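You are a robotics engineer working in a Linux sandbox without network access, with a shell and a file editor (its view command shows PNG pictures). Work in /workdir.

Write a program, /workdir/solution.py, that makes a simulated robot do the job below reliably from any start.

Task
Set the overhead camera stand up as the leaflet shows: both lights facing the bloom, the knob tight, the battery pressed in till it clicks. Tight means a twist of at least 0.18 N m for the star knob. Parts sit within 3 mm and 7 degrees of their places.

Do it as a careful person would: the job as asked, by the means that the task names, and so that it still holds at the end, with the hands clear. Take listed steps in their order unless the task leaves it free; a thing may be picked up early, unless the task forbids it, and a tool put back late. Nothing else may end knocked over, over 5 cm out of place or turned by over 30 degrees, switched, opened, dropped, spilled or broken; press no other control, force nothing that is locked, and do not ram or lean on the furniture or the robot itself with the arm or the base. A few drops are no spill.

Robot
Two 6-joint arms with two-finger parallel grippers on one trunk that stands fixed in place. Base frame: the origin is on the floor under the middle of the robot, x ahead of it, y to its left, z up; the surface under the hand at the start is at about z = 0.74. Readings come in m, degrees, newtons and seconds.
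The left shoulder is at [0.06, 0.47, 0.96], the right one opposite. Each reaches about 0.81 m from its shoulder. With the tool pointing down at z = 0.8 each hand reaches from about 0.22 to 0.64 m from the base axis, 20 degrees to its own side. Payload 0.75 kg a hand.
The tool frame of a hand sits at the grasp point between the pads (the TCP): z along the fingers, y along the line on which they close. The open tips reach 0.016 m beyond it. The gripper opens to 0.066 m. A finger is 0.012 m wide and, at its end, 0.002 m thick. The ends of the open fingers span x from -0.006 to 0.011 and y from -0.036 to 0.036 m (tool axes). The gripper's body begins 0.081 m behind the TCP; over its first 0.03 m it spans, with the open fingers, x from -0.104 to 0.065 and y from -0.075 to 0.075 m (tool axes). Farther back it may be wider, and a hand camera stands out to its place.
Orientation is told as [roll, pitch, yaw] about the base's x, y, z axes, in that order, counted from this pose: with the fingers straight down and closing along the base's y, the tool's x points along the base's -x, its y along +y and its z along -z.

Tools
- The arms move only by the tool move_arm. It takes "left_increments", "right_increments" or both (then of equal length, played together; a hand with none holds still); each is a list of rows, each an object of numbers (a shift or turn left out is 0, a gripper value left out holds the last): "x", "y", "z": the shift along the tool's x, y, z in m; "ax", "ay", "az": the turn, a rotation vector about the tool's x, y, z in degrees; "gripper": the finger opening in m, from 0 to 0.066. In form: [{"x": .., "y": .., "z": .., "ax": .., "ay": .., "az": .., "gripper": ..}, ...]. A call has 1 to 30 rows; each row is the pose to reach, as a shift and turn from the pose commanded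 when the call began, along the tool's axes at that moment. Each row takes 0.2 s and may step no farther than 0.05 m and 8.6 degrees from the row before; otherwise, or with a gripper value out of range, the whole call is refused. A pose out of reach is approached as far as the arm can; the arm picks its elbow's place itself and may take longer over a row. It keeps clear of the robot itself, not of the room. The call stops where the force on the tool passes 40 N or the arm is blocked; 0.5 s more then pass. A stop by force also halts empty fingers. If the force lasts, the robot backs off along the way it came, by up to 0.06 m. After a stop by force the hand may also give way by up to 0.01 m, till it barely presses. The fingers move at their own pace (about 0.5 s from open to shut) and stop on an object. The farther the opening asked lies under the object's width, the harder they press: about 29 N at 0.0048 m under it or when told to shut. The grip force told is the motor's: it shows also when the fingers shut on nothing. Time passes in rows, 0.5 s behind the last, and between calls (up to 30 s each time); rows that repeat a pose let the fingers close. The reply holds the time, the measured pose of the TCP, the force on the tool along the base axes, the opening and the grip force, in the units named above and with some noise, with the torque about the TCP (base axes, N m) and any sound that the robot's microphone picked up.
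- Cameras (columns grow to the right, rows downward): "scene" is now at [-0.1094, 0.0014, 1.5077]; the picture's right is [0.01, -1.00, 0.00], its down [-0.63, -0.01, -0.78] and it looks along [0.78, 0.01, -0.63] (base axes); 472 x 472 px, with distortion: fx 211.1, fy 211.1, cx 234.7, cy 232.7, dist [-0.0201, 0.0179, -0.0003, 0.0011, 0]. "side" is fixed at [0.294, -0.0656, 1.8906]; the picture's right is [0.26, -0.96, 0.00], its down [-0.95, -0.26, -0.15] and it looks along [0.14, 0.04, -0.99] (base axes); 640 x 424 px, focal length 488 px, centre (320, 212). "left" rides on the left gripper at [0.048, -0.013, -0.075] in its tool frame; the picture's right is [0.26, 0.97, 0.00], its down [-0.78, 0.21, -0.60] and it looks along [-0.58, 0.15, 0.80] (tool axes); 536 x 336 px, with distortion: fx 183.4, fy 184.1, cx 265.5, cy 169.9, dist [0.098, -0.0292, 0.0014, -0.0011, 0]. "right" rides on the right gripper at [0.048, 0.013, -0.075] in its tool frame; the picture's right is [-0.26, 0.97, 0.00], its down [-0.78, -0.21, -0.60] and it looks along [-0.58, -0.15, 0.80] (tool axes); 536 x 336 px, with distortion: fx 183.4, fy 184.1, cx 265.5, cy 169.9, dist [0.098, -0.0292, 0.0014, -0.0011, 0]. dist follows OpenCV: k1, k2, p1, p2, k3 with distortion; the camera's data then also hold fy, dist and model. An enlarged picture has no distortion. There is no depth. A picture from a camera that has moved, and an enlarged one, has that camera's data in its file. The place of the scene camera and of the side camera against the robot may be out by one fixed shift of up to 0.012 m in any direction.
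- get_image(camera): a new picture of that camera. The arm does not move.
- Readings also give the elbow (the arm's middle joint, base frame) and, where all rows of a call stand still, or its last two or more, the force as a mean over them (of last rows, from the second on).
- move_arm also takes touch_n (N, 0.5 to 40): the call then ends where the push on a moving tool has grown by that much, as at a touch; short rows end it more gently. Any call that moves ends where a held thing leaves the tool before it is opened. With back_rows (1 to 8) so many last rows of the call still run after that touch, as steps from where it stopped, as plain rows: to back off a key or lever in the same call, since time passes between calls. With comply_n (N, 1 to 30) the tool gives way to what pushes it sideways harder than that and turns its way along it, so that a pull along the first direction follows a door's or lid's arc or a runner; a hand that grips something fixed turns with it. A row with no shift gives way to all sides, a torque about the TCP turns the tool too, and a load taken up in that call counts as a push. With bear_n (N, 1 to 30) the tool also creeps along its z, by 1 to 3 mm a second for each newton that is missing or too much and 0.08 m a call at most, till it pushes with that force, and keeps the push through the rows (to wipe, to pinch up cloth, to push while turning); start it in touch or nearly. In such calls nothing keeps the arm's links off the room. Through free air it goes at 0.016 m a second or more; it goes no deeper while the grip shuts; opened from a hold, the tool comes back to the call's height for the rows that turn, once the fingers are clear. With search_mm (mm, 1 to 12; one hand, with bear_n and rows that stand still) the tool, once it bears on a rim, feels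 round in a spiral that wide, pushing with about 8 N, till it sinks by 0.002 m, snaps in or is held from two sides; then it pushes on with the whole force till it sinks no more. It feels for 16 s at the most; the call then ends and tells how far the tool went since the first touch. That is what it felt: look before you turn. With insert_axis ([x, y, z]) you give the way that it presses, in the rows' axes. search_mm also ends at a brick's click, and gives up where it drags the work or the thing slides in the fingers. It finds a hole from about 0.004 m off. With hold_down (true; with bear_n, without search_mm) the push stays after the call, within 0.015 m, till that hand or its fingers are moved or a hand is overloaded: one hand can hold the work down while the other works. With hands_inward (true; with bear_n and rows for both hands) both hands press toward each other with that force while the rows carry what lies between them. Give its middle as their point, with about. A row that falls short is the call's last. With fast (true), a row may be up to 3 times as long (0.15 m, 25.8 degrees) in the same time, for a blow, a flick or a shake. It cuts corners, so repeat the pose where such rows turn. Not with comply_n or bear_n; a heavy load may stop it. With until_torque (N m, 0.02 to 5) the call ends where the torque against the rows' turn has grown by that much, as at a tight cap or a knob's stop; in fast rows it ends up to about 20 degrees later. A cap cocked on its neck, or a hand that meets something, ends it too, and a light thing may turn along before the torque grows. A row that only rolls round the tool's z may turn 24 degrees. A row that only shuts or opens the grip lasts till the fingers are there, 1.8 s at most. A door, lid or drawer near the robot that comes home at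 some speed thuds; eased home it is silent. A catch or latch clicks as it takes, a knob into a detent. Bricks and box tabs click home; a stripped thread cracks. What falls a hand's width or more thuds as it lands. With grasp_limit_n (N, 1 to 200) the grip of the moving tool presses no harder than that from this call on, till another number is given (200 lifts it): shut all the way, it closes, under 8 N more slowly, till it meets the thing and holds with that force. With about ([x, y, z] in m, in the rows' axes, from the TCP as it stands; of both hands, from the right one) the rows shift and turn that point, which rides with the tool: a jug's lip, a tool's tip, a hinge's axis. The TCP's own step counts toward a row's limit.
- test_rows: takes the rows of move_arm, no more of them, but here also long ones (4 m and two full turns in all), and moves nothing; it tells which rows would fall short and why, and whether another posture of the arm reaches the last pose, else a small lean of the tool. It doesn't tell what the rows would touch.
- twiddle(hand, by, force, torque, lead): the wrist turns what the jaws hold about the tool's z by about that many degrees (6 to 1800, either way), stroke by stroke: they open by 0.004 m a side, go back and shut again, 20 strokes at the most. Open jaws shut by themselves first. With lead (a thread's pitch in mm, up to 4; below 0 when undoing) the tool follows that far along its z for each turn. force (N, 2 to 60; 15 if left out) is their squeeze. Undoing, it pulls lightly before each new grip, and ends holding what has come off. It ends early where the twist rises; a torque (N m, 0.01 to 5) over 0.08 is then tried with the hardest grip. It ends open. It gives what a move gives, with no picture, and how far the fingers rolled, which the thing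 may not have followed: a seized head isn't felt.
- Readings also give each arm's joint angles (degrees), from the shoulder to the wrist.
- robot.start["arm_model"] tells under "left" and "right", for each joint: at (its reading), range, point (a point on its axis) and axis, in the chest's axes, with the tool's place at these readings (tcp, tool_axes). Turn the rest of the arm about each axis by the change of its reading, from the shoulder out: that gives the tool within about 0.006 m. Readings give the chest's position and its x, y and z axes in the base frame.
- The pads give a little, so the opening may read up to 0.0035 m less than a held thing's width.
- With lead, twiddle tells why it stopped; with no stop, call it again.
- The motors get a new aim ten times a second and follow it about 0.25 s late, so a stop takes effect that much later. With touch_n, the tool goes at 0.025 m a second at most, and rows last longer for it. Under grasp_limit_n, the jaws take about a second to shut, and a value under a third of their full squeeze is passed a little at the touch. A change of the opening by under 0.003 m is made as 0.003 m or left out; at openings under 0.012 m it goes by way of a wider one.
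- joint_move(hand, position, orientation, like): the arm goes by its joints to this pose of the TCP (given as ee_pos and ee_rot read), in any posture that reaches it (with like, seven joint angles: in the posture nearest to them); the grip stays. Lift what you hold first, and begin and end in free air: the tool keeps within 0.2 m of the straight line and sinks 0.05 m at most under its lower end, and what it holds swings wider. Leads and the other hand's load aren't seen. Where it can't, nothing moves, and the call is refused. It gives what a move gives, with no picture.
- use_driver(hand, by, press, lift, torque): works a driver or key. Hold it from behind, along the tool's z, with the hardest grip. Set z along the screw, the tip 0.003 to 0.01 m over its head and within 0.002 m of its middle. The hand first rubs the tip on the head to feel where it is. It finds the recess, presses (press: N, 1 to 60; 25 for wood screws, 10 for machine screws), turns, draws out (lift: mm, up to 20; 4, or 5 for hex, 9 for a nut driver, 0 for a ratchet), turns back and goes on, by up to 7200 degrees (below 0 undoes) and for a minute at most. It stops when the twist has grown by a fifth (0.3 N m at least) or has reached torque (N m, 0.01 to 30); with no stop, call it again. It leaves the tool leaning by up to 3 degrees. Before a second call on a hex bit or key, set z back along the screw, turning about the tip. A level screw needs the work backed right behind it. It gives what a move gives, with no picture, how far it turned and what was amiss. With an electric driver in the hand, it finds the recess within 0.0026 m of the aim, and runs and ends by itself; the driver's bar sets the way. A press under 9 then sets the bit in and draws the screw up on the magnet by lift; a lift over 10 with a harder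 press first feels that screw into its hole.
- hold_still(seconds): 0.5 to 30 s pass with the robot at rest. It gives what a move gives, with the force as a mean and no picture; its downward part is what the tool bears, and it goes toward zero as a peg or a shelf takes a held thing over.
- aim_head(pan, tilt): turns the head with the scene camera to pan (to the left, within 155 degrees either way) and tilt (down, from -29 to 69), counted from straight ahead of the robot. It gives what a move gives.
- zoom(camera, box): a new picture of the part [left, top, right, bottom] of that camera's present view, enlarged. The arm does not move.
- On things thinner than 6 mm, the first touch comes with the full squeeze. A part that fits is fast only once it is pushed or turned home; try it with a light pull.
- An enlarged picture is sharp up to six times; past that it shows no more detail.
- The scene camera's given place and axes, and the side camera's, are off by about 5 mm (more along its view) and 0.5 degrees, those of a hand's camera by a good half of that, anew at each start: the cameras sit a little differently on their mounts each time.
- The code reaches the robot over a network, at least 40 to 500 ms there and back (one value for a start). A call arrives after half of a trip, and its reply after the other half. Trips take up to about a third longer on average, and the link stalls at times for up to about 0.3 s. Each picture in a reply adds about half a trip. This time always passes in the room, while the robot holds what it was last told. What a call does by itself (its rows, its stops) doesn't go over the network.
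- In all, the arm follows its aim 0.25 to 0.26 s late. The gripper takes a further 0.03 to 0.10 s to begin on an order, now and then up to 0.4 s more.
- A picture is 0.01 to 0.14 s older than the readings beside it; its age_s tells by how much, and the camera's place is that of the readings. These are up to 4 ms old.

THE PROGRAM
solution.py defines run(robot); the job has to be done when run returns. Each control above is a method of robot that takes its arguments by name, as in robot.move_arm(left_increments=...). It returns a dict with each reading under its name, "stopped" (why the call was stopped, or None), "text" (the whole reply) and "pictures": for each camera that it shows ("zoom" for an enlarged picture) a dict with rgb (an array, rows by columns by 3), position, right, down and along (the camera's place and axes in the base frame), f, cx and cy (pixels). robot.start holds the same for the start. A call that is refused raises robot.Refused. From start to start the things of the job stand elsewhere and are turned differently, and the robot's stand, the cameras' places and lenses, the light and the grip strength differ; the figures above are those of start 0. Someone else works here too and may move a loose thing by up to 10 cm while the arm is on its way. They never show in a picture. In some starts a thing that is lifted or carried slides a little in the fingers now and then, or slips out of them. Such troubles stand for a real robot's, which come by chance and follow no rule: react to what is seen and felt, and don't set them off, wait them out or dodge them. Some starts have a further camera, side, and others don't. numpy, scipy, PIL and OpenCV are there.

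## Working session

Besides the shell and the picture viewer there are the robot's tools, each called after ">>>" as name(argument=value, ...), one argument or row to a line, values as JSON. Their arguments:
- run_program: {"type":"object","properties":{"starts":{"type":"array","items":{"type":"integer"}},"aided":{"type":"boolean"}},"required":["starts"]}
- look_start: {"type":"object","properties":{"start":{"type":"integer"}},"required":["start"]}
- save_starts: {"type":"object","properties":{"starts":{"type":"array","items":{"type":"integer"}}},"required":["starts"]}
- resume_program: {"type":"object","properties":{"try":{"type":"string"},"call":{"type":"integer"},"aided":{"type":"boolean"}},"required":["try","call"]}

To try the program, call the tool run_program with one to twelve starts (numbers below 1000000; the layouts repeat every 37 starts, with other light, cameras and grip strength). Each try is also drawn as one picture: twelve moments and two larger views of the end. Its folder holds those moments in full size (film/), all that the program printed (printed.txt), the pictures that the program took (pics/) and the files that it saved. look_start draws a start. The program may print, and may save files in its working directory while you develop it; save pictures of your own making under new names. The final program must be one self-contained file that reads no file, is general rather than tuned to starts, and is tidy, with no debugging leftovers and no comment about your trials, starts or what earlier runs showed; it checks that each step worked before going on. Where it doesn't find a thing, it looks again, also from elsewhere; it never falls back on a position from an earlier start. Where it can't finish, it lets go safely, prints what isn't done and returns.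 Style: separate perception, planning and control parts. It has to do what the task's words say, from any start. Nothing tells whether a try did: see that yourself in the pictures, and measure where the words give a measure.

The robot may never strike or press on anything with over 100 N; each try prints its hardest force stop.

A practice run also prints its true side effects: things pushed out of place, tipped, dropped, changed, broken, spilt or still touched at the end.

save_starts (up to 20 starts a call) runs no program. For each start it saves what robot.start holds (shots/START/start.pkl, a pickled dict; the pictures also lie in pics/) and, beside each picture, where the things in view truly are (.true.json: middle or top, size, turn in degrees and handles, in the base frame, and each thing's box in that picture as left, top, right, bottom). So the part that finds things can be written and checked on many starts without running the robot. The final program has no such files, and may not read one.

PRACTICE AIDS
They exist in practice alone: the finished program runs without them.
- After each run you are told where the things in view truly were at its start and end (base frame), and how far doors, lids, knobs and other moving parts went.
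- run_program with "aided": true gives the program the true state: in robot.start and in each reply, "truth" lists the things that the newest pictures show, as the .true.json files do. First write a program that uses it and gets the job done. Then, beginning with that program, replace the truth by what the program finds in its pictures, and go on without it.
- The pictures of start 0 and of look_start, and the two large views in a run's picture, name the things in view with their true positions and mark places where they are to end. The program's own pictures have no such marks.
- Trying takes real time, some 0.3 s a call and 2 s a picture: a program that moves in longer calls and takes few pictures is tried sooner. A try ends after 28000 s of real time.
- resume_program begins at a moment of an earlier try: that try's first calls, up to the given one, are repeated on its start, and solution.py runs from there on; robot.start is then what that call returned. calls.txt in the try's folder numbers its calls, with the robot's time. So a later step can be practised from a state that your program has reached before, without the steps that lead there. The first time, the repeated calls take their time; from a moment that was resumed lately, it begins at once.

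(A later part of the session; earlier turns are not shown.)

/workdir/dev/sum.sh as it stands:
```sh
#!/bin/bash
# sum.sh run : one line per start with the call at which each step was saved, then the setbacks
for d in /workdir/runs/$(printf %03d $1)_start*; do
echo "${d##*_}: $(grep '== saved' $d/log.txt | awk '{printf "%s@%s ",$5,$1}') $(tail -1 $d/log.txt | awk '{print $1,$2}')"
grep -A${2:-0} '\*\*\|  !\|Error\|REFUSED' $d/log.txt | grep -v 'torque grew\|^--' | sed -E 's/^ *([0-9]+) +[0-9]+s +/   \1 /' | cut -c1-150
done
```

>>> run_program(
  starts=[1,7,17,18,21,22,23,24],
  aided=true,
)

```text
start 1: the program ran to its end; ended at 2201 s after 1082 calls; force stops 0; side effects: none; picture: runs/041_start1/film.png
truly, at the start (base frame, m): camera stand base middle [0.565, 0.109, 0.762], turned -138.0 degrees; turntable plinth middle [0.401, 0.351, 0.768], turned -84.0 degrees; sample bloom middle [0.392, 0.436, 0.769], turned -84.0 degrees; mini panel light middle [0.372, -0.155, 0.755], turned -176.0 degrees; mini panel light middle [0.499, -0.403, 0.748], turned 50.0 degrees; square column middle [0.576, 0.404, 0.845], turned -84.0 degrees; boom arm middle [0.436, 0.584, 0.768], turned 159.0 degrees; counterweight middle [0.535, 0.339, 0.768], turned -89.0 degrees; cube camera middle [0.481, -0.146, 0.767], turned -85.0 degrees; microphone middle [0.393, -0.386, 0.75], turned -74.0 degrees; star knob middle [0.499, 0.403, 0.771], turned -121.0 degrees; camera battery middle [0.355, -0.421, 0.747], turned 7.0 degrees; stand parts board middle [0.493, 0.436, 0.764], turned -84.0 degrees; camera gear board middle [0.549, -0.197, 0.753], turned -86.0 degrees
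truly, at the end (base frame, m): camera stand base middle [0.39, 0.007, 0.761], turned -2.0 degrees; turntable plinth middle [0.388, -0.034, 0.759], turned 157.0 degrees; sample bloom middle [0.388, -0.034, 0.78], turned 88.0 degrees; mini panel light middle [0.293, -0.03, 0.797], turned -2.0 degrees; mini panel light middle [0.483, -0.037, 0.799], turned 177.0 degrees; square column middle [0.392, 0.07, 0.836], turned -92.0 degrees; boom arm middle [0.39, 0.042, 0.912], turned -3.0 degrees; counterweight middle [0.394, 0.124, 0.922], turned -117.0 degrees; cube camera middle [0.385, -0.036, 0.918], turned -3.0 degrees; microphone middle [0.388, 0.017, 0.929], turned 65.0 degrees; star knob middle [0.391, 0.069, 0.924], turned -53.0 degrees; camera battery middle [0.385, -0.037, 0.941], turned 177.0 degrees

start 7: the program ran to its end; ended at 1909 s after 915 calls; force stops 0; side effects: none; picture: runs/041_start7/film.png
truly, at the start (base frame, m): camera stand base middle [0.452, 0.024, 0.762], turned -83.0 degrees; turntable plinth middle [0.363, 0.284, 0.768], turned -85.0 degrees; sample bloom middle [0.356, 0.369, 0.769], turned -85.0 degrees; mini panel light middle [0.379, -0.451, 0.748], turned -5.0 degrees; mini panel light middle [0.503, -0.456, 0.748], turned -35.0 degrees; square column middle [0.54, 0.333, 0.845], turned -85.0 degrees; boom arm middle [0.425, 0.479, 0.772], turned -67.0 degrees; counterweight middle [0.617, 0.306, 0.759], turned -56.0 degrees; cube camera middle [0.437, -0.224, 0.767], turned -79.0 degrees; microphone middle [0.319, -0.373, 0.75], turned 2.0 degrees; star knob middle [0.59, 0.393, 0.771], turned -75.0 degrees; camera battery middle [0.496, -0.36, 0.765], turned 109.0 degrees; camera gear board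 middle [0.511, -0.265, 0.753], turned -79.0 degrees
truly, at the end (base frame, m): camera stand base middle [0.383, 0.008, 0.762], turned -20.0 degrees; turntable plinth middle [0.37, -0.029, 0.76], turned 158.0 degrees; sample bloom middle [0.369, -0.029, 0.781], turned -33.0 degrees; mini panel light middle [0.281, 0.003, 0.799], turned -20.0 degrees; mini panel light middle [0.459, -0.062, 0.799], turned 160.0 degrees; square column middle [0.405, 0.068, 0.837], turned -110.0 degrees; boom arm middle [0.395, 0.041, 0.914], turned -21.0 degrees; counterweight middle [0.425, 0.119, 0.923], turned -138.0 degrees; cube camera middle [0.368, -0.031, 0.919], turned -21.0 degrees; microphone middle [0.386, 0.018, 0.93], turned 94.0 degrees; star knob middle [0.405, 0.067, 0.926], turned -12.0 degrees; camera battery middle [0.368, -0.031, 0.942], turned 159.0 degrees

start 17: the program ran to its end; ended at 1737 s after 1012 calls; force stops 0; side effects: none; picture: runs/041_start17/film.png
truly, at the start (base frame, m): camera stand base middle [0.567, -0.044, 0.762], turned -167.0 degrees; turntable plinth middle [0.408, 0.222, 0.768], turned -85.0 degrees; sample bloom middle [0.401, 0.307, 0.769], turned -85.0 degrees; mini panel light middle [0.613, -0.248, 0.791], turned -87.0 degrees; mini panel light middle [0.376, -0.425, 0.748], turned 85.0 degrees; square column middle [0.585, 0.272, 0.845], turned -85.0 degrees; boom arm middle [0.426, 0.453, 0.767], turned 141.0 degrees; counterweight middle [0.525, 0.199, 0.768], turned 84.0 degrees; cube camera middle [0.481, -0.509, 0.763], turned -11.0 degrees; microphone middle [0.614, -0.496, 0.75], turned -61.0 degrees; star knob middle [0.498, 0.327, 0.771], turned -47.0 degrees; camera battery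 middle [0.52, -0.259, 0.765], turned 99.0 degrees; camera gear board middle [0.546, -0.312, 0.753], turned -87.0 degrees; stand parts board middle [0.501, 0.305, 0.764], turned -85.0 degrees
truly, at the end (base frame, m): camera stand base middle [0.39, -0.014, 0.761], turned -4.0 degrees; turntable plinth middle [0.387, -0.053, 0.759], turned -146.0 degrees; sample bloom middle [0.387, -0.053, 0.78], turned -62.0 degrees; mini panel light middle [0.481, -0.061, 0.799], turned 176.0 degrees; mini panel light middle [0.292, -0.046, 0.797], turned -5.0 degrees; square column middle [0.394, 0.05, 0.836], turned -94.0 degrees; boom arm middle [0.39, 0.021, 0.913], turned -5.0 degrees; counterweight middle [0.398, 0.105, 0.922], turned 74.0 degrees; cube camera middle [0.384, -0.055, 0.918], turned -5.0 degrees; microphone middle [0.388, -0.003, 0.929], turned 59.0 degrees; star knob middle [0.393, 0.048, 0.924], turned 2.0 degrees; camera battery middle [0.384, -0.056, 0.941], turned 174.0 degrees

start 18: the program ran to its end; ended at 2482 s after 1402 calls; force stops 0; side effects: none; picture: runs/041_start18/film.png
truly, at the start (base frame, m): camera stand base middle [0.442, 0.006, 0.762], turned -102.0 degrees; turntable plinth middle [0.303, 0.228, 0.768], turned -88.0 degrees; sample bloom middle [0.3, 0.313, 0.769], turned -88.0 degrees; mini panel light middle [0.484, -0.452, 0.748], turned -151.0 degrees; mini panel light middle [0.217, -0.208, 0.787], turned -134.0 degrees; square column middle [0.482, 0.269, 0.845], turned -88.0 degrees; boom arm middle [0.395, 0.386, 0.772], turned -88.0 degrees; counterweight middle [0.378, 0.231, 0.768], turned -88.0 degrees; cube camera middle [0.37, -0.277, 0.767], turned -80.0 degrees; microphone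 middle [0.381, -0.402, 0.777], turned -80.0 degrees; star knob middle [0.403, 0.291, 0.771], turned -72.0 degrees; camera battery middle [0.333, -0.5, 0.747], turned -85.0 degrees; camera gear board middle [0.443, -0.321, 0.753], turned -80.0 degrees; stand parts board middle [0.4, 0.307, 0.764], turned -88.0 degrees
truly, at the end (base frame, m): camera stand base middle [0.354, -0.024, 0.762], turned -10.0 degrees; turntable plinth middle [0.347, -0.063, 0.76], turned 166.0 degrees; sample bloom middle [0.348, -0.063, 0.781], turned 111.0 degrees; mini panel light middle [0.44, -0.08, 0.799], turned 170.0 degrees; mini panel light middle [0.253, -0.046, 0.799], turned -11.0 degrees; square column middle [0.365, 0.039, 0.837], turned -10.0 degrees; boom arm middle [0.36, 0.011, 0.914], turned -11.0 degrees; counterweight middle [0.375, 0.093, 0.923], turned -123.0 degrees; cube camera middle [0.346, -0.065, 0.919], turned -11.0 degrees; microphone middle [0.355, -0.014, 0.93], turned -123.0 degrees; star knob middle [0.365, 0.037, 0.926], turned 1.0 degrees; camera battery middle [0.346, -0.066, 0.942], turned 169.0 degrees

start 21: the program ran to its end; ended at 1993 s after 1028 calls; force stops 0; side effects: none; picture: runs/041_start21/film.png
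truly, at the start (base frame, m): camera stand base middle [0.566, -0.016, 0.762], turned -64.0 degrees; turntable plinth middle [0.411, 0.22, 0.768], turned -83.0 degrees; sample bloom middle [0.402, 0.305, 0.769], turned -83.0 degrees; mini panel light middle [0.451, -0.317, 0.766], turned 95.0 degrees; mini panel light middle [0.55, -0.524, 0.748], turned 49.0 degrees; square column middle [0.586, 0.276, 0.845], turned -83.0 degrees; boom arm middle [0.49, 0.386, 0.772], turned -83.0 degrees; counterweight middle [0.587, 0.216, 0.768], turned 92.0 degrees; cube camera middle [0.367, -0.268, 0.765], turned -2.0 degrees; microphone middle [0.353, -0.334, 0.75], turned -161.0 degrees; star knob middle [0.462, 0.441, 0.753], turned -160.0 degrees; camera battery middle [0.466, -0.379, 0.765], turned 2.0 degrees; stand parts board middle [0.502, 0.306, 0.764], turned -83.0 degrees
truly, at the end (base frame, m): camera stand base middle [0.392, -0.017, 0.761], turned -3.0 degrees; turntable plinth middle [0.39, -0.057, 0.759], turned -157.0 degrees; sample bloom middle [0.39, -0.058, 0.78], turned -155.0 degrees; mini panel light middle [0.295, -0.053, 0.797], turned -2.0 degrees; mini panel light middle [0.484, -0.061, 0.799], turned 177.0 degrees; square column middle [0.394, 0.046, 0.836], turned -93.0 degrees; boom arm middle [0.392, 0.018, 0.913], turned -3.0 degrees; counterweight middle [0.396, 0.101, 0.922], turned 71.0 degrees; cube camera middle [0.388, -0.06, 0.918], turned -4.0 degrees; microphone middle [0.39, -0.007, 0.929], turned 172.0 degrees; star knob middle [0.393, 0.045, 0.924], turned -46.0 degrees; camera battery middle [0.388, -0.06, 0.941], turned 176.0 degrees

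start 22: the program ran to its end; ended at 1650 s after 903 calls; force stops 0; side effects: none; picture: runs/041_start22/film.png
truly, at the start (base frame, m): camera stand base middle [0.505, -0.02, 0.762], turned 3.0 degrees; turntable plinth middle [0.349, 0.22, 0.768], turned -96.0 degrees; sample bloom middle [0.358, 0.304, 0.769], turned -96.0 degrees; mini panel light middle [0.525, -0.29, 0.791], turned -90.0 degrees; mini panel light middle [0.523, -0.493, 0.748], turned -156.0 degrees; square column middle [0.532, 0.234, 0.845], turned -96.0 degrees; boom arm middle [0.439, 0.404, 0.772], turned 60.0 degrees; counterweight middle [0.599, 0.169, 0.759], turned -48.0 degrees; cube camera middle [0.424, -0.514, 0.763], turned -100.0 degrees; microphone middle [0.336, -0.49, 0.75], turned -102.0 degrees; star knob middle [0.418, 0.299, 0.771], turned 101.0 degrees; camera battery middle [0.279, -0.295, 0.747], turned 19.0 degrees; camera gear board middle [0.455, -0.35, 0.753], turned -90.0 degrees; stand parts board middle [0.457, 0.283, 0.764], turned -96.0 degrees
truly, at the end (base frame, m): camera stand base middle [0.363, -0.015, 0.762], turned -8.0 degrees; turntable plinth middle [0.358, -0.053, 0.76], turned -166.0 degrees; sample bloom middle [0.358, -0.054, 0.781], turned -9.0 degrees; mini panel light middle [0.452, -0.068, 0.799], turned 172.0 degrees; mini panel light middle [0.263, -0.04, 0.799], turned -10.0 degrees; square column middle [0.373, 0.048, 0.837], turned -8.0 degrees; boom arm middle [0.368, 0.02, 0.914], turned -10.0 degrees; counterweight middle [0.382, 0.102, 0.923], turned -152.0 degrees; cube camera middle [0.356, -0.057, 0.919], turned -9.0 degrees; microphone middle [0.364, -0.005, 0.93], turned 88.0 degrees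; star knob middle [0.373, 0.047, 0.926], turned 168.0 degrees; camera battery middle [0.356, -0.057, 0.942], turned -9.0 degrees

start 23: the program ran to its end; ended at 1995 s after 1174 calls; force stops 0; side effects: none; picture: runs/041_start23/film.png
truly, at the start (base frame, m): camera stand base middle [0.474, -0.018, 0.762], turned 15.0 degrees; turntable plinth middle [0.305, 0.215, 0.768], turned -90.0 degrees; sample bloom middle [0.305, 0.3, 0.769], turned -90.0 degrees; mini panel light middle [0.412, -0.489, 0.756], turned 90.0 degrees; mini panel light middle [0.563, -0.443, 0.748], turned -102.0 degrees; square column middle [0.485, 0.25, 0.845], turned -90.0 degrees; boom arm middle [0.464, 0.415, 0.771], turned -1.0 degrees; counterweight middle [0.406, 0.205, 0.768], turned -122.0 degrees; cube camera middle [0.334, -0.285, 0.767], turned -90.0 degrees; microphone middle [0.262, -0.509, 0.75], turned 178.0 degrees; star knob middle [0.318, 0.433, 0.755], turned -177.0 degrees; camera battery middle [0.406, -0.403, 0.765], turned 72.0 degrees; camera gear board middle [0.4, -0.339, 0.753], turned -90.0 degrees; stand parts board middle [0.405, 0.29, 0.764], turned -90.0 degrees; blue linen napkin middle [0.577, -0.61, 0.76], its own corners [[0.564, -0.612, 0.741], [0.505, -0.666, 0.741], [0.594, -0.642, 0.787], [0.693, -0.587, 0.741]], 16% lying open; camera stand leaflet middle [0.754, -0.333, 0.873], turned -96.0 degrees
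truly, at the end (base frame, m): camera stand base middle [0.355, 0.001, 0.762], turned -23.0 degrees; turntable plinth middle [0.34, -0.036, 0.76], turned 169.0 degrees; sample bloom middle [0.34, -0.036, 0.781], turned 1.0 degrees; mini panel light middle [0.428, -0.072, 0.799], turned 158.0 degrees; mini panel light middle [0.252, 0.001, 0.799], turned -23.0 degrees; square column middle [0.38, 0.06, 0.837], turned -113.0 degrees; boom arm middle [0.368, 0.033, 0.914], turned -23.0 degrees; counterweight middle [0.4, 0.11, 0.923], turned -120.0 degrees; cube camera middle [0.338, -0.039, 0.919], turned -23.0 degrees; microphone middle [0.358, 0.01, 0.93], turned 55.0 degrees; star knob middle [0.379, 0.058, 0.926], turned 152.0 degrees; camera battery middle [0.338, -0.039, 0.942], turned 158.0 degrees

start 24: the program ran to its end; ended at 2098 s after 941 calls; force stops 0; side effects: none; picture: runs/041_start24/film.png
truly, at the start (base frame, m): camera stand base middle [0.471, 0.0, 0.762], turned 53.0 degrees; turntable plinth middle [0.305, 0.265, 0.768], turned -90.0 degrees; sample bloom middle [0.305, 0.35, 0.769], turned -90.0 degrees; mini panel light middle [0.289, -0.564, 0.787], turned 166.0 degrees; mini panel light middle [0.481, -0.466, 0.748], turned 6.0 degrees; square column middle [0.485, 0.3, 0.845], turned -90.0 degrees; boom arm middle [0.329, 0.458, 0.772], turned -64.0 degrees; counterweight middle [0.39, 0.311, 0.768], turned 137.0 degrees; cube camera middle [0.376, -0.47, 0.763], turned 92.0 degrees; microphone middle [0.33, -0.37, 0.777], turned -90.0 degrees; star knob middle [0.542, 0.253, 0.771], turned -80.0 degrees; camera battery middle [0.46, -0.334, 0.765], turned -3.0 degrees; camera gear board middle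 [0.405, -0.3, 0.753], turned -90.0 degrees; stand parts board middle [0.405, 0.34, 0.764], turned -90.0 degrees; camera stand leaflet middle [0.775, -0.216, 0.873], turned -89.0 degrees
truly, at the end (base frame, m): camera stand base middle [0.366, 0.025, 0.762], turned -36.0 degrees; turntable plinth middle [0.342, -0.007, 0.76], turned -45.0 degrees; sample bloom middle [0.341, -0.006, 0.781], turned -46.0 degrees; mini panel light middle [0.265, 0.049, 0.799], turned -36.0 degrees; mini panel light middle [0.419, -0.064, 0.799], turned 143.0 degrees; square column middle [0.403, 0.077, 0.837], turned -126.0 degrees; boom arm middle [0.386, 0.054, 0.914], turned -37.0 degrees; counterweight middle [0.435, 0.12, 0.923], turned 105.0 degrees; cube camera middle [0.339, -0.009, 0.919], turned 143.0 degrees; microphone middle [0.371, 0.033, 0.93], turned 81.0 degrees; star knob middle [0.402, 0.075, 0.926], turned 15.0 degrees; camera battery middle [0.339, -0.01, 0.942], turned 144.0 degrees
```

```bash
cd /workdir; dev/sum.sh 41; grep -h MB runs/041_*/log.txt | awk '{print $NF}' | sort -n | tail -3
```

```text
start1: base@261 s0@310 s1@492 s2@590 s3@663 s4@711 s5@765 s6@867 s7@909 s8@971 s9@1014 s10@1057  1082 1168s
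   102 ** Setback: the base is not where it was.
   378 ** Setback: the left hand cannot reach its goal.
   1011 ! heard: snap
   1070 ** inspect light True
   1080 ** inspect counterweight True
   1082 ** left: []
start17: base@207 s0@257 s1@316 s2@368 s3@438 s4@528 s5@624 s6@790 s7@833 s8@880 s9@931 s10@979  1012 1052s
   928 ! heard: snap
   992 ** inspect light True
   1002 ** inspect counterweight True
   1011 ** inspect microphone True
   1012 ** left: []
start18: base@156 s0@214 s1@280 s2@503 s3@600 s4@654 s5@742 s6@1159 s7@1203 s8@1249 s9@1338 s10@1385  1402 1461s
   933 ** Setback: the knob does not go in.
   1335 ! heard: snap
   1397 ** inspect light True
   1402 ** left: []
start21: base@155 s0@204 s1@264 s2@412 s3@494 s4@545 s5@617 s6@769 s7@815 s8@865 s9@911 s10@996  1028 1121s
   467 ** Setback: the light is not in its place.
   494 ** inspect light True
   908 ! heard: snap
   1008 ** inspect light True
   1018 ** inspect counterweight True
   1027 ** inspect microphone True
   1028 ** left: []
start22: base@121 s0@165 s1@250 s2@303 s3@380 s4@434 s5@540 s6@667 s7@709 s8@757 s9@829 s10@875  903 976s
   548 ** Setback: the knob is not where it was.
   826 ! heard: snap
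   889 ** inspect light True
   901 ** inspect counterweight True
   903 ** left: []
start23: base@123 s0@166 s1@226 s2@462 s3@590 s4@643 s5@773 s6@973 s7@1016 s8@1068 s9@1115 s10@1166  1174 1155s
   436 ** Setback: the light is not in its place.
   462 ** inspect light True
   660 ! stopped in row 7 (left hand): the held thing left the tool; the commanded pose is now the measured one
   661 ** Setback: the left arm stopped in row 7 (left hand): the held thing left the tool; the commanded pose is now the measured one.
   1112 ! heard: snap
   1174 ** left: []
start24: base@144 s0@192 s1@251 s2@321 s3@424 s4@468 s5@514 s6@668 s7@710 s8@757 s9@802 s10@932  941 1190s
   799 ! heard: snap
   878 ** Setback: the microphone or its place does not show.
   941 ** left: []
start7: base@150 s0@207 s1@270 s2@383 s3@475 s4@527 s5@572 s6@693 s7@741 s8@789 s9@838 s10@907  915 1062s
   835 ! heard: snap
   847 ** Setback: the microphone is not where it was.
   915 ** left: []
903MB
903MB
903MB
```

```bash
cd /workdir; grep -h MB runs/041_start1/log.txt | cut -c1-60,150-; grep -h MB runs/041_*/log.txt | awk '{print $1, $NF}' | sort -n | awk '$1<20' | tr '\n' ' '; echo; sed -n '/^class Palette/,/^class EdgeMatch/p' src/d_vision.py; ls runs/041_start1/film | head -20
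```

```text
  18   76s survey front 0.310 wall -0.64 base [573.8 108.2] icr1.3 53s 343MB
 100  214s survey front 0.302 wall -0.64 base [567.3 105.6] 
 120  242s survey front 0.302 wall -0.64 base [479.6 136.5] 
 173  310s survey front 0.302 wall -0.64 base [433.6 116.3] 
 204  336s survey front 0.302 wall -0.64 base [401.8 110. ] 
 232  365s survey front 0.302 wall -0.64 base [405.1   6.4] 
 261  389s survey front 0.302 wall -0.64 base [391.7   5.9] 
 417  533s survey front 0.302 wall -0.64 base [391.3   6.4] 
16 264MB 16 269MB 16 271MB 16 271MB 16 272MB 18 308MB 18 332MB 18 343MB 
class Palette:
    """Tells the kit's colours apart by redness, blueness and brightness: logarithms, counted from the table's wood."""

    USUAL_WOOD = np.array([0.17, -0.35, 4.9], np.float32)
    SOFTNESS = (0.06, 0.06, 0.2)
    RANGES = {'wood': ((-0.12, 0.2), (-0.22, 0.16), (-1.2, 0.8)),
              'plate': ((-0.33, -0.07), (0.2, 0.48), (-0.8, 1.0)),
              'white': ((-0.33, -0.04), (0.16, 0.48), (-0.65, 1.5)),
              'hollow': ((-0.33, -0.02), (0.12, 0.48), (-3, 0.1)),
              'steel': ((-0.33, 0.0), (0.12, 0.5), (-1.0, 1.5)),
              'dark': ((-0.36, 0.12), (0.05, 0.5), (-5, -0.45)),
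              'blue': ((-3, -0.33), (0.42, 3), (-3, 1.5)),
              'teal': ((-3, -0.4), (-0.3, 0.38), (-3, 1.5)),
              'red': ((0.55, 3), (-0.32, 0.6), (-4, 1.5)),
              'petal': ((0.5, 3), (-3, -0.14), (-4, 1.5)),
              'stalk': ((-3, -0.35), (-3, -0.1), (-4, 1.5)),
              'brass': ((-0.2, 0.58), (-3, -0.42), (-2, 1.5)),
              'led': ((-0.25, 0.3), (-3, -0.12), (-1.0, 1.5))}

    def __init__(self, rgb):
        red, green, blue = cv2.split(np.log(cv2.GaussianBlur(rgb.astype(np.float32), (0, 0), 1) + 8))
        tones = np.dstack([red - green, blue - green, green])
        sample = tones[::5, ::5].reshape(-1, 3)
        wooden = sample[(np.abs(sample - self.USUAL_WOOD) < (0.15, 0.2, 1.0)).all(1)]
        self.tones = tones - np.median(np.vstack([wooden, np.tile(self.USUAL_WOOD, (200, 1))]), axis=0)
        self.layers = {}

    def __getitem__(self, colour):
        """How much each pixel looks like that colour, from 0 to 1."""
        if colour not in self.layers:
            layer = np.ones(self.tones.shape[:2], np.float32)
            for tone, (low, high), soft in zip(cv2.split(self.tones), self.RANGES[colour], self.SOFTNESS):
                layer *= ramp(np.minimum(tone - low, high - tone), -soft, soft)
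            self.layers[colour] = np.maximum(layer, 0.8 * self['red']) if colour == 'petal' else layer
        return self.layers[colour]


class View:
    """An undistorted picture and the pose of the camera that took it."""

    def __init__(self, rgb, f, cx, cy, pose):
        self.rgb, self.f, self.centre, self.pose = rgb, f, np.array([cx, cy]) - 0.5, pose
        self.size = np.array(rgb.shape[1::-1])
        self.smooth = cv2.GaussianBlur(np.sqrt(rgb.astype(np.float32) + 12) * 16, (0, 0), 0.8)
        self.blockers = []      # (shape, pose) pairs, in the camera's frame, of the robot's parts that are in view
        self.doubt = 1.0        # how far its pose may be off, in multiples of the usual

    @classmethod
    def of(cls, picture):
        axes = np.stack([picture['right'], picture['down'], picture['along']], 1)
        pose = frame(Rotation.from_matrix(axes).as_matrix(), picture['position'])
        return cls(picture['rgb'], picture['f'], picture['cx'], picture['cy'], pose)

    @property
    def eye(self):
        return self.pose[:3, 3]

    def palette(self):
        return Palette(self.rgb)

    def local(self, points):
        return (points - self.eye) @ self.pose[:3, :3]

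    def project(self, points):
        p = self.local(points)
        return self.centre + self.f * p[..., :2] / np.maximum(p[..., 2:], 1e-3)

    def ray(self, pixels):
        flat = (np.asarray(pixels, float) - self.centre) / self.f
        return np.concatenate([flat, np.ones_like(flat[..., :1])], -1) @ self.pose[:3, :3].T

    def on_level(self, pixels, z):
        ray = self.ray(pixels)
        return self.eye + ray * ((z - self.eye[2]) / np.minimum(ray[..., 2], -1e-6))[..., None]

    def inside(self, pixels, margin=0):
        return ((pixels >= margin) & (pixels <= self.size - 1 - margin)).all(-1)

    def hidden(self, points, others):
        """Which points are covered by the (shape, pose) pairs in others or by what rides with the camera."""
        return hidden_by(self._with_blockers(others), self.eye, points)

    def silhouette(self, others):
        """Which pixels show one of the (shape, pose) pairs or what rides with the camera."""
        mask = np.zeros(self.rgb.shape[:2], np.uint8)
        for shape, pose in self._with_blockers(others):
            for solid in shape.solids:
                corners = apply(pose, solid.corners)
                corners = corners[self.local(corners)[:, 2] > 0.01]
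                if len(corners) > 2:
                    cv2.fillConvexPoly(mask, cv2.convexHull(self.project(corners).round().astype(np.int32)), 1)
        return mask > 0

    def _with_blockers(self, others):
        return list(others) + [(shape, self.pose @ pose) for shape, pose in self.blockers]


def mosaic(tiles):
    """One view out of enlargements that were taken from the same place."""
    f = tiles[0].f
    corners = np.array([(corner - tile.centre) * f / tile.f for tile in tiles for corner in (0, tile.size - 1)])
    centre, size = -corners.min(0), np.ptp(corners, axis=0).astype(int)
    total = np.zeros((size[1], size[0], 4), np.float32)
    for tile in tiles:
        scale = f / tile.f
        weight = np.outer(*(np.bartlett(n + 2)[1:-1] ** 2 for n in tile.size[::-1]))[..., None]
        layers = np.dstack([tile.rgb * weight, weight]).astype(np.float32)
        total += cv2.warpAffine(layers, np.c_[scale * np.eye(2), centre - scale * tile.centre], tuple(size.tolist()))
    rgb = total[..., :3] / np.maximum(total[..., 3:], 1e-20)
    return View(rgb.round().astype(np.uint8), f, *(centre + 0.5), tiles[0].pose)


class EdgeMatch:
00_0s.png
01_51s.png
02_130s.png
03_215s.png
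04_338s.png
05_487s.png
06_735s.png
07_902s.png
08_1114s.png
09_1383s.png
10_1800s.png
11_2201s.png
```

View /workdir/runs/041_start1/film.png

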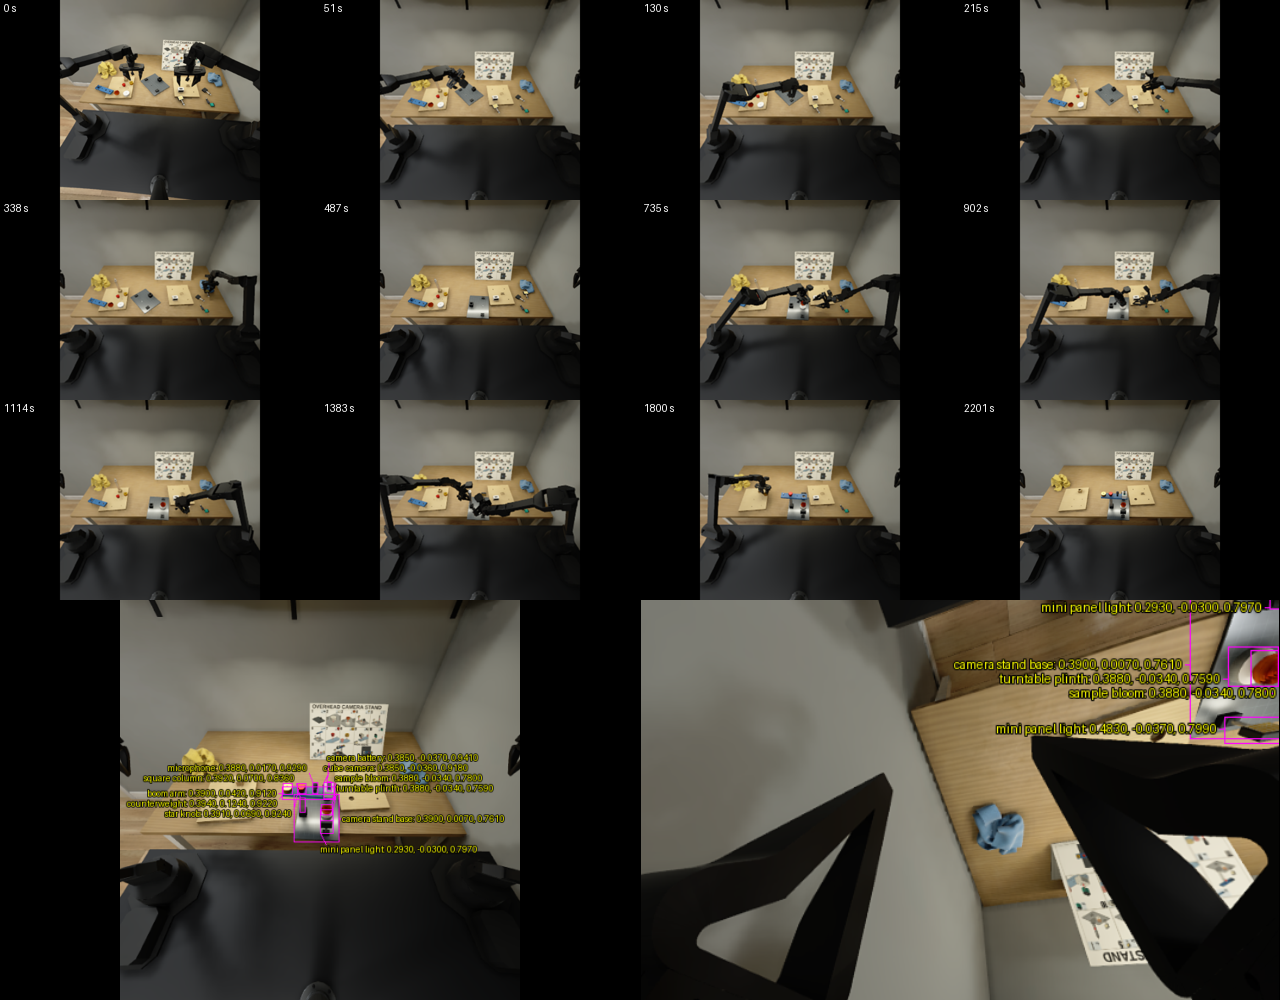

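```bash
cd /workdir && cat dev/build.sh && wc -l src/*.py && cat dev/whole.py && cat dev/sum.sh && cat dev/lg.sh
```

```text
#!/bin/bash
cd /workdir; cat src/[a-z]_*.py > solution.py; python3 -c "import solution" && wc -l solution.py
   137 src/a_geometry.py
   237 src/b_shapes.py
   280 src/c_kit.py
   262 src/d_vision.py
   384 src/e_search.py
   199 src/f_arm_model.py
   392 src/g_planning.py
   230 src/h_control.py
   142 src/i_eyes.py
   309 src/j_skills.py
   197 src/k_job.py
  2769 total
import sys; sys.path.insert(0,'/workdir/dev')
import trial
from trial import *
RESUME='/workdir/runs/041_*/*.pkl'   # glob of pickles to choose from when resumed
STOP=None
trial.DUMP|=set()
class Stop(BaseException): pass
def run(robot):
    robot=Rec(robot)
    try: go(robot)
    except Stop: pass
    except Exception: L('** Error',traceback.format_exc(limit=-4))
def far(robot,path):
    arms=pickle.load(open(path,'rb'))[1]
    return sum(norm(np.delete(robot.start[f'{h}_joint angles'],2)*DEG*d['chain'].signs-d['q']) for h,d in arms.items())
def done(r,c,s,step):
    i=s.bench.steps.index(step); dump(s.worker,f's{i}')
    if i==STOP: raise Stop
def go(robot):
    if robot.start['t']>1:
        path=min(glob.glob(RESUME),key=lambda p:far(robot,p))
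        w=restore(robot,path); L('resumed',path); trial.Worker=lambda r:w; j=Job(robot); j.calibrated=True
        if any(s.part for s in w.bench.steps): j.get_ready=lambda:None
    else: j=Job(robot)
    Job.PATIENCE=4
    hook(Job,'get_ready',None,lambda r,c,s:dump(s.worker,'base'))
    hook(Job,'do',None,done)
    L('** left:',[s.name for s in j.run()])
#!/bin/bash
# sum.sh run : one line per start with the call at which each step was saved, then the setbacks
for d in /workdir/runs/$(printf %03d $1)_start*; do
echo "${d##*_}: $(grep '== saved' $d/log.txt | awk '{printf "%s@%s ",$5,$1}') $(tail -1 $d/log.txt | awk '{print $1,$2}')"
grep -A${2:-0} '\*\*\|  !\|Error\|REFUSED' $d/log.txt | grep -v 'torque grew\|^--' | sed -E 's/^ *([0-9]+) +[0-9]+s +/   \1 /' | cut -c1-150
done
#!/bin/bash
# lg.sh run/start from to [pattern to drop]
f=/workdir/runs/$(printf %03d ${1%/*})_start${1#*/}/log.txt
awk -v a=${2:-0} -v b=${3:-99999} '{ if ($1 ~ /^[0-9]+$/) n=$1; if (n>=a && n<=b) print }' $f | grep -vE "${4:-refit (watch|measure_joint) [-0-9.]+ \||saved|calibrated|   (left|right|scene) }" | sed -E 's/^ *([0-9]+) +[0-9]+s +/\1 /; s/  +/ /g; s/\[ /[/g; s/ \]/]/g; s/\. /.0 /g' | cut -c1-${W:-200}
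```

```bash
cd /workdir && cat src/k_job.py
```

```text
# ======================================================================================================================
# The job
# ======================================================================================================================

class Job:
    """Works through the leaflet. Whenever something goes wrong, it takes stock and tries again."""

    PATIENCE = 8

    def __init__(self, robot):
        self.worker = Worker(robot)
        self.arms, self.bench, self.room, self.eyes = self.worker.arms, self.worker.bench, self.worker.room, self.worker.eyes
        self.calibrated = False
        self.failed_grips = {part: [] for part in self.bench.parts}

    def run(self):
        """Does as much as can be done, clears the hands, and gives the steps that are left."""
        if self.persist(self.get_ready) and self.assemble() and self.persist(self.review):
            self.assemble()
        self.persist(self.finish)
        return [step for step in self.bench.steps if not step.done]

    def assemble(self):
        return all(step.done or self.persist(self.do, step) for step in self.bench.steps)

    def persist(self, task, *arguments):
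        for attempt in range(self.PATIENCE):
            try:
                if attempt:
                    self.empty_hands(insist=attempt % 3 == 0)
                    self.survey()
                task(*arguments)
                return True
            except (Setback, ValueError, LookupError, TypeError) as setback:
                print(f'Setback: {setback}.')
        return False

    def finish(self):
        self.empty_hands(insist=True)
        self.worker.park()

    # ---- knowing where things are

    def survey(self):
        """Finds the slabs and all loose parts with the head's camera, the arms being out of the way."""
        self.worker.park()
        for pan in (0, 20, -20):
            self.eyes.aim_head(pan)
            view = self.eyes.overview()
            if find_slabs(view, self.bench):
                find_table(view, self.bench)
                find_parts(view, self.bench, [part for part in self.bench.parts if not part.parent and not self.held(part)])
                return
        raise Setback('the base or a board does not show')

    def held(self, part):
        return any(arm.load is part for arm in self.arms.values())

    def empty_hands(self, insist):
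        """Draws the hands back and puts down what they hold. The part that is due is kept if it would not lie steadily."""
        for arm in self.arms.values():
            if arm.load and arm.gap < 3 * MM:
                arm.load.pose = None
                arm.carry(None)
            self.worker.withdraw(arm)
        due = next((step.name for step in self.bench.steps if not step.done), None)
        for arm in self.arms.values():
            if arm.load:
                find_slabs(self.eyes.overview(), self.bench)
                move = Transfer(self.room, arm.load).plan()
                if not move and (insist or arm.load.name != due):
                    move = Transfer(self.room, arm.load).plan([arm.load.pose[2, :3]])
                if move:
                    self.worker.put_down(move)

    def get_ready(self):
        if not self.calibrated:
            self.survey()
            self.calibrated = self.worker.calibrate()
            if not self.calibrated:
                raise Setback('the cameras disagree')
            self.survey()
        self.position_base(0.8)

    def position_base(self, slack):
        """Slides the base to where the arms can work on it, taking loose parts out of its way first."""
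        base = self.bench['base']
        for attempt in range(12):
            if awkwardness(base.pose[None], self.room)[0] < slack:
                return
            movable = [part for part in self.bench.loose() if self.bench.ground(part.middle, -0.02) < TABLE + BOARD_HEIGHT / 1.5]
            fixed = self.bench.things([base, *self.bench.riders(base), *movable])
            path = plan_slide(self.room, fixed, slack + 0.3 * attempt)
            if len(path) == 1:
                return
            swept = apply_all(path, base.shape.cloud[::4]).reshape(-1, 3)
            for part in movable:
                if plate_distance(path, footprints([part])).min() < 0.015:
                    self.set_aside(part, swept)
            self.worker.drag_base(*plan_drag(self.room, path, fixed + movable))
            self.survey()

    def review(self):
        """Looks over the parts that nothing holds down. One that has left its place is to be fitted again."""
        self.worker.park()
        for step in self.bench.steps:
            if not (step.kind.screwed or step.kind.clicks or self.bench.riders(step.part)):
                views = self.eyes.joint_views(step, step.part, ['scene'], span=0.15)
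                step.done = self.worker.seated(step, views) or self.worker.inspect(step)

    # ---- moving parts about

    def blockers(self, part, goal, keep_off):
        """The loose parts that have to go before a part can be moved, and the first carry if there are none."""
        blockers = self.bench.burdens(part)
        for height in (0, part.kind.entry + LIFT) if goal is not None else ():
            blockers += self.bench.neighbours(part, moved(goal, height * EZ), 10 * MM)
        if blockers:
            return blockers, None
        move = Transfer(self.room, part, goal, keep_off, shun=self.failed_grips[part]).plan()
        if move:
            return [], move
        move = Transfer(self.room, part, goal, keep_off, ignore=self.bench.loose()).plan()
        if not move:
            return [], None
        hands = [(hand_with(opening), backed(pose @ move.grip.tool, distance)) for distance in (0, 0.02, APPROACH)
                 for pose, opening in ((move.start, move.opening), (move.end, move.end_opening))]
        return [other for other in self.bench.loose([part]) if clearance(hands, [(other.shape, other.pose)]) < 3 * MM], None

    def take(self, part, goal, keep_off, waiting):
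        """Picks a part up, after setting aside what is in its way."""
        for _ in range(4):
            self.worker.examine(part)
            blockers, move = self.blockers(part, goal, keep_off)
            if move:
                try:
                    return self.worker.pick(part, move)
                except Setback:
                    self.failed_grips[part].append((move.arm.hand, move.start @ move.grip.tool))
                    raise
            blockers = [other for other in blockers if other not in waiting]
            if not blockers:
                break
            berth = apply(part.pose, part.shape.middle + directions(200) * (part.shape.radius + 0.03))
            self.set_aside(blockers[0], np.vstack([keep_off, berth]), (*waiting, part))
        raise Setback(f'there is no way to grip the {part.name}')

    def carry(self, part, goal=None, keep_off=NOWHERE, waiting=()):
        """Picks a part up and gives the carry that is to follow."""
        if not self.held(part):
            self.take(part, goal, keep_off, waiting)
        move = Transfer(self.room, part, goal, keep_off).plan() or Transfer(self.room, part).plan()
        if move is None:
            raise Setback(f'there is no room to put the {part.name} down')
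        return move

    def set_aside(self, part, keep_off=NOWHERE, waiting=()):
        self.worker.put_down(self.carry(part, None, keep_off, waiting))

    # ---- the leaflet's steps

    def choose(self, step):
        """The part to use for a step."""
        spare = [part for part in self.bench.parts if part.name == step.name and not part.parent]
        if all(part.pose is None for part in spare):
            self.worker.hunt(spare[0])
        return max((part for part in spare if part.pose is not None), key=lambda part: (self.held(part), part.pose[2, 2]))

    def do(self, step):
        if step.part and not self.worker.inspect(step):
            if self.bench.riders(step.part):
                raise Setback(f'the {step.name} is not in its place')
            step.assign(None)
        if not step.part:
            self.position_base(12)
            part = self.choose(step)
            for _ in range(5):
                move = self.carry(part, step.target)
                if move.last and part.kind.same(move.end, step.target, 1 * MM, 1 * DEG):
                    break
                self.worker.put_down(move)
            else:
                raise Setback(f'the {part.name} cannot be turned the right way')
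            self.worker.fit(step, move)
        if step.kind.screwed:
            self.worker.screw(step)
            boom = next(other for other in self.bench.steps if other.name == 'boom')
            self.bench.shift(boom.part, boom.target)
            step.part.pose = step.target
        step.done = True


def run(robot):
    left = Job(robot).run()
    print('Not done: ' + ', '.join(step.name for step in left) + '.' if left else 'The stand is set up.')
```

```bash
cd /workdir && dev/build.sh
```

```text
2769 solution.py
```

>>> run_program(
  starts=[25,26],
)

```text
start 25: the program ran to its end; ended at 2020 s after 1247 calls; force stops 0; side effects: none; picture: runs/042_start25/film.png
truly, at the start (base frame, m): camera stand base middle [0.515, 0.086, 0.762], turned -169.0 degrees; turntable plinth middle [0.36, 0.366, 0.768], turned -88.0 degrees; sample bloom middle [0.357, 0.451, 0.769], turned -88.0 degrees; mini panel light middle [0.389, -0.413, 0.748], turned -175.0 degrees; mini panel light middle [0.525, -0.542, 0.751], turned 173.0 degrees; square column middle [0.539, 0.406, 0.845], turned -88.0 degrees; boom arm middle [0.409, 0.579, 0.768], turned -114.0 degrees; counterweight middle [0.626, 0.367, 0.757], turned 91.0 degrees; cube camera middle [0.309, -0.334, 0.765], turned 47.0 degrees; microphone middle [0.396, -0.389, 0.753], turned -57.0 degrees; star knob middle [0.455, 0.463, 0.771], turned -55.0 degrees; camera battery middle [0.48, -0.249, 0.765], turned -140.0 degrees; camera gear board middle [0.455, -0.25, 0.753], turned -90.0 degrees
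truly, at the end (base frame, m): camera stand base middle [0.354, -0.012, 0.762], turned -7.0 degrees; turntable plinth middle [0.349, -0.051, 0.76], turned 107.0 degrees; sample bloom middle [0.349, -0.051, 0.781], turned -48.0 degrees; mini panel light middle [0.255, -0.041, 0.799], turned -7.0 degrees; mini panel light middle [0.443, -0.062, 0.799], turned 174.0 degrees; square column middle [0.361, 0.053, 0.837], turned 172.0 degrees; boom arm middle [0.357, 0.026, 0.914], turned -9.0 degrees; counterweight middle [0.37, 0.108, 0.922], turned 59.0 degrees; cube camera middle [0.344, -0.051, 0.921], turned 172.0 degrees; microphone middle [0.529, -0.436, 0.75], turned -83.0 degrees; star knob middle [0.361, 0.052, 0.925], turned 2.0 degrees; camera battery middle [0.48, -0.249, 0.765], turned -140.0 degrees
Setback: there is no way to grip the battery.
Setback: the base or a board does not show.
Setback: the base or a board does not show.
Setback: the base or a board does not show.
Setback: the base or a board does not show.
Setback: the base or a board does not show.
Setback: the base or a board does not show.
Setback: the base or a board does not show.
Not done: battery, microphone.

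start 26: the program ran to its end; ended at 1876 s after 930 calls; force stops 0; side effects: none; picture: runs/042_start26/film.png
truly, at the start (base frame, m): camera stand base middle [0.497, -0.082, 0.762], turned -167.0 degrees; turntable plinth middle [0.359, 0.22, 0.768], turned -89.0 degrees; sample bloom middle [0.357, 0.305, 0.769], turned -89.0 degrees; mini panel light middle [0.566, -0.283, 0.791], turned -90.0 degrees; mini panel light middle [0.445, -0.458, 0.766], turned 94.0 degrees; square column middle [0.538, 0.259, 0.845], turned -89.0 degrees; boom arm middle [0.436, 0.426, 0.77], turned 71.0 degrees; counterweight middle [0.425, 0.201, 0.768], turned 2.0 degrees; cube camera middle [0.351, -0.311, 0.765], turned 35.0 degrees; microphone middle [0.311, -0.505, 0.75], turned 121.0 degrees; star knob middle [0.432, 0.252, 0.771], turned 174.0 degrees; camera battery middle [0.609, -0.395, 0.765], turned 73.0 degrees; camera gear board middle [0.497, -0.344, 0.753], turned -90.0 degrees; stand parts board middle [0.457, 0.297, 0.764], turned -89.0 degrees; camera stand leaflet middle [0.8, -0.264, 0.873], turned -90.0 degrees
truly, at the end (base frame, m): camera stand base middle [0.358, -0.026, 0.762], turned -1.0 degrees; turntable plinth middle [0.357, -0.066, 0.76], turned -161.0 degrees; sample bloom middle [0.357, -0.066, 0.781], turned 134.0 degrees; mini panel light middle [0.452, -0.067, 0.799], turned 179.0 degrees; mini panel light middle [0.263, -0.065, 0.799], turned -1.0 degrees; square column middle [0.359, 0.038, 0.837], turned -1.0 degrees; boom arm middle [0.358, 0.009, 0.914], turned -1.0 degrees; counterweight middle [0.36, 0.092, 0.923], turned 22.0 degrees; cube camera middle [0.358, -0.068, 0.919], turned -1.0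 degrees; microphone middle [0.358, -0.016, 0.93], turned 49.0 degrees; star knob middle [0.359, 0.036, 0.926], turned -128.0 degrees; camera battery middle [0.358, -0.068, 0.942], turned 180.0 degrees
Setback: the left arm stopped in row 8 (left hand): the held thing left the tool; the commanded pose is now the measured one.
The stand is set up.
```

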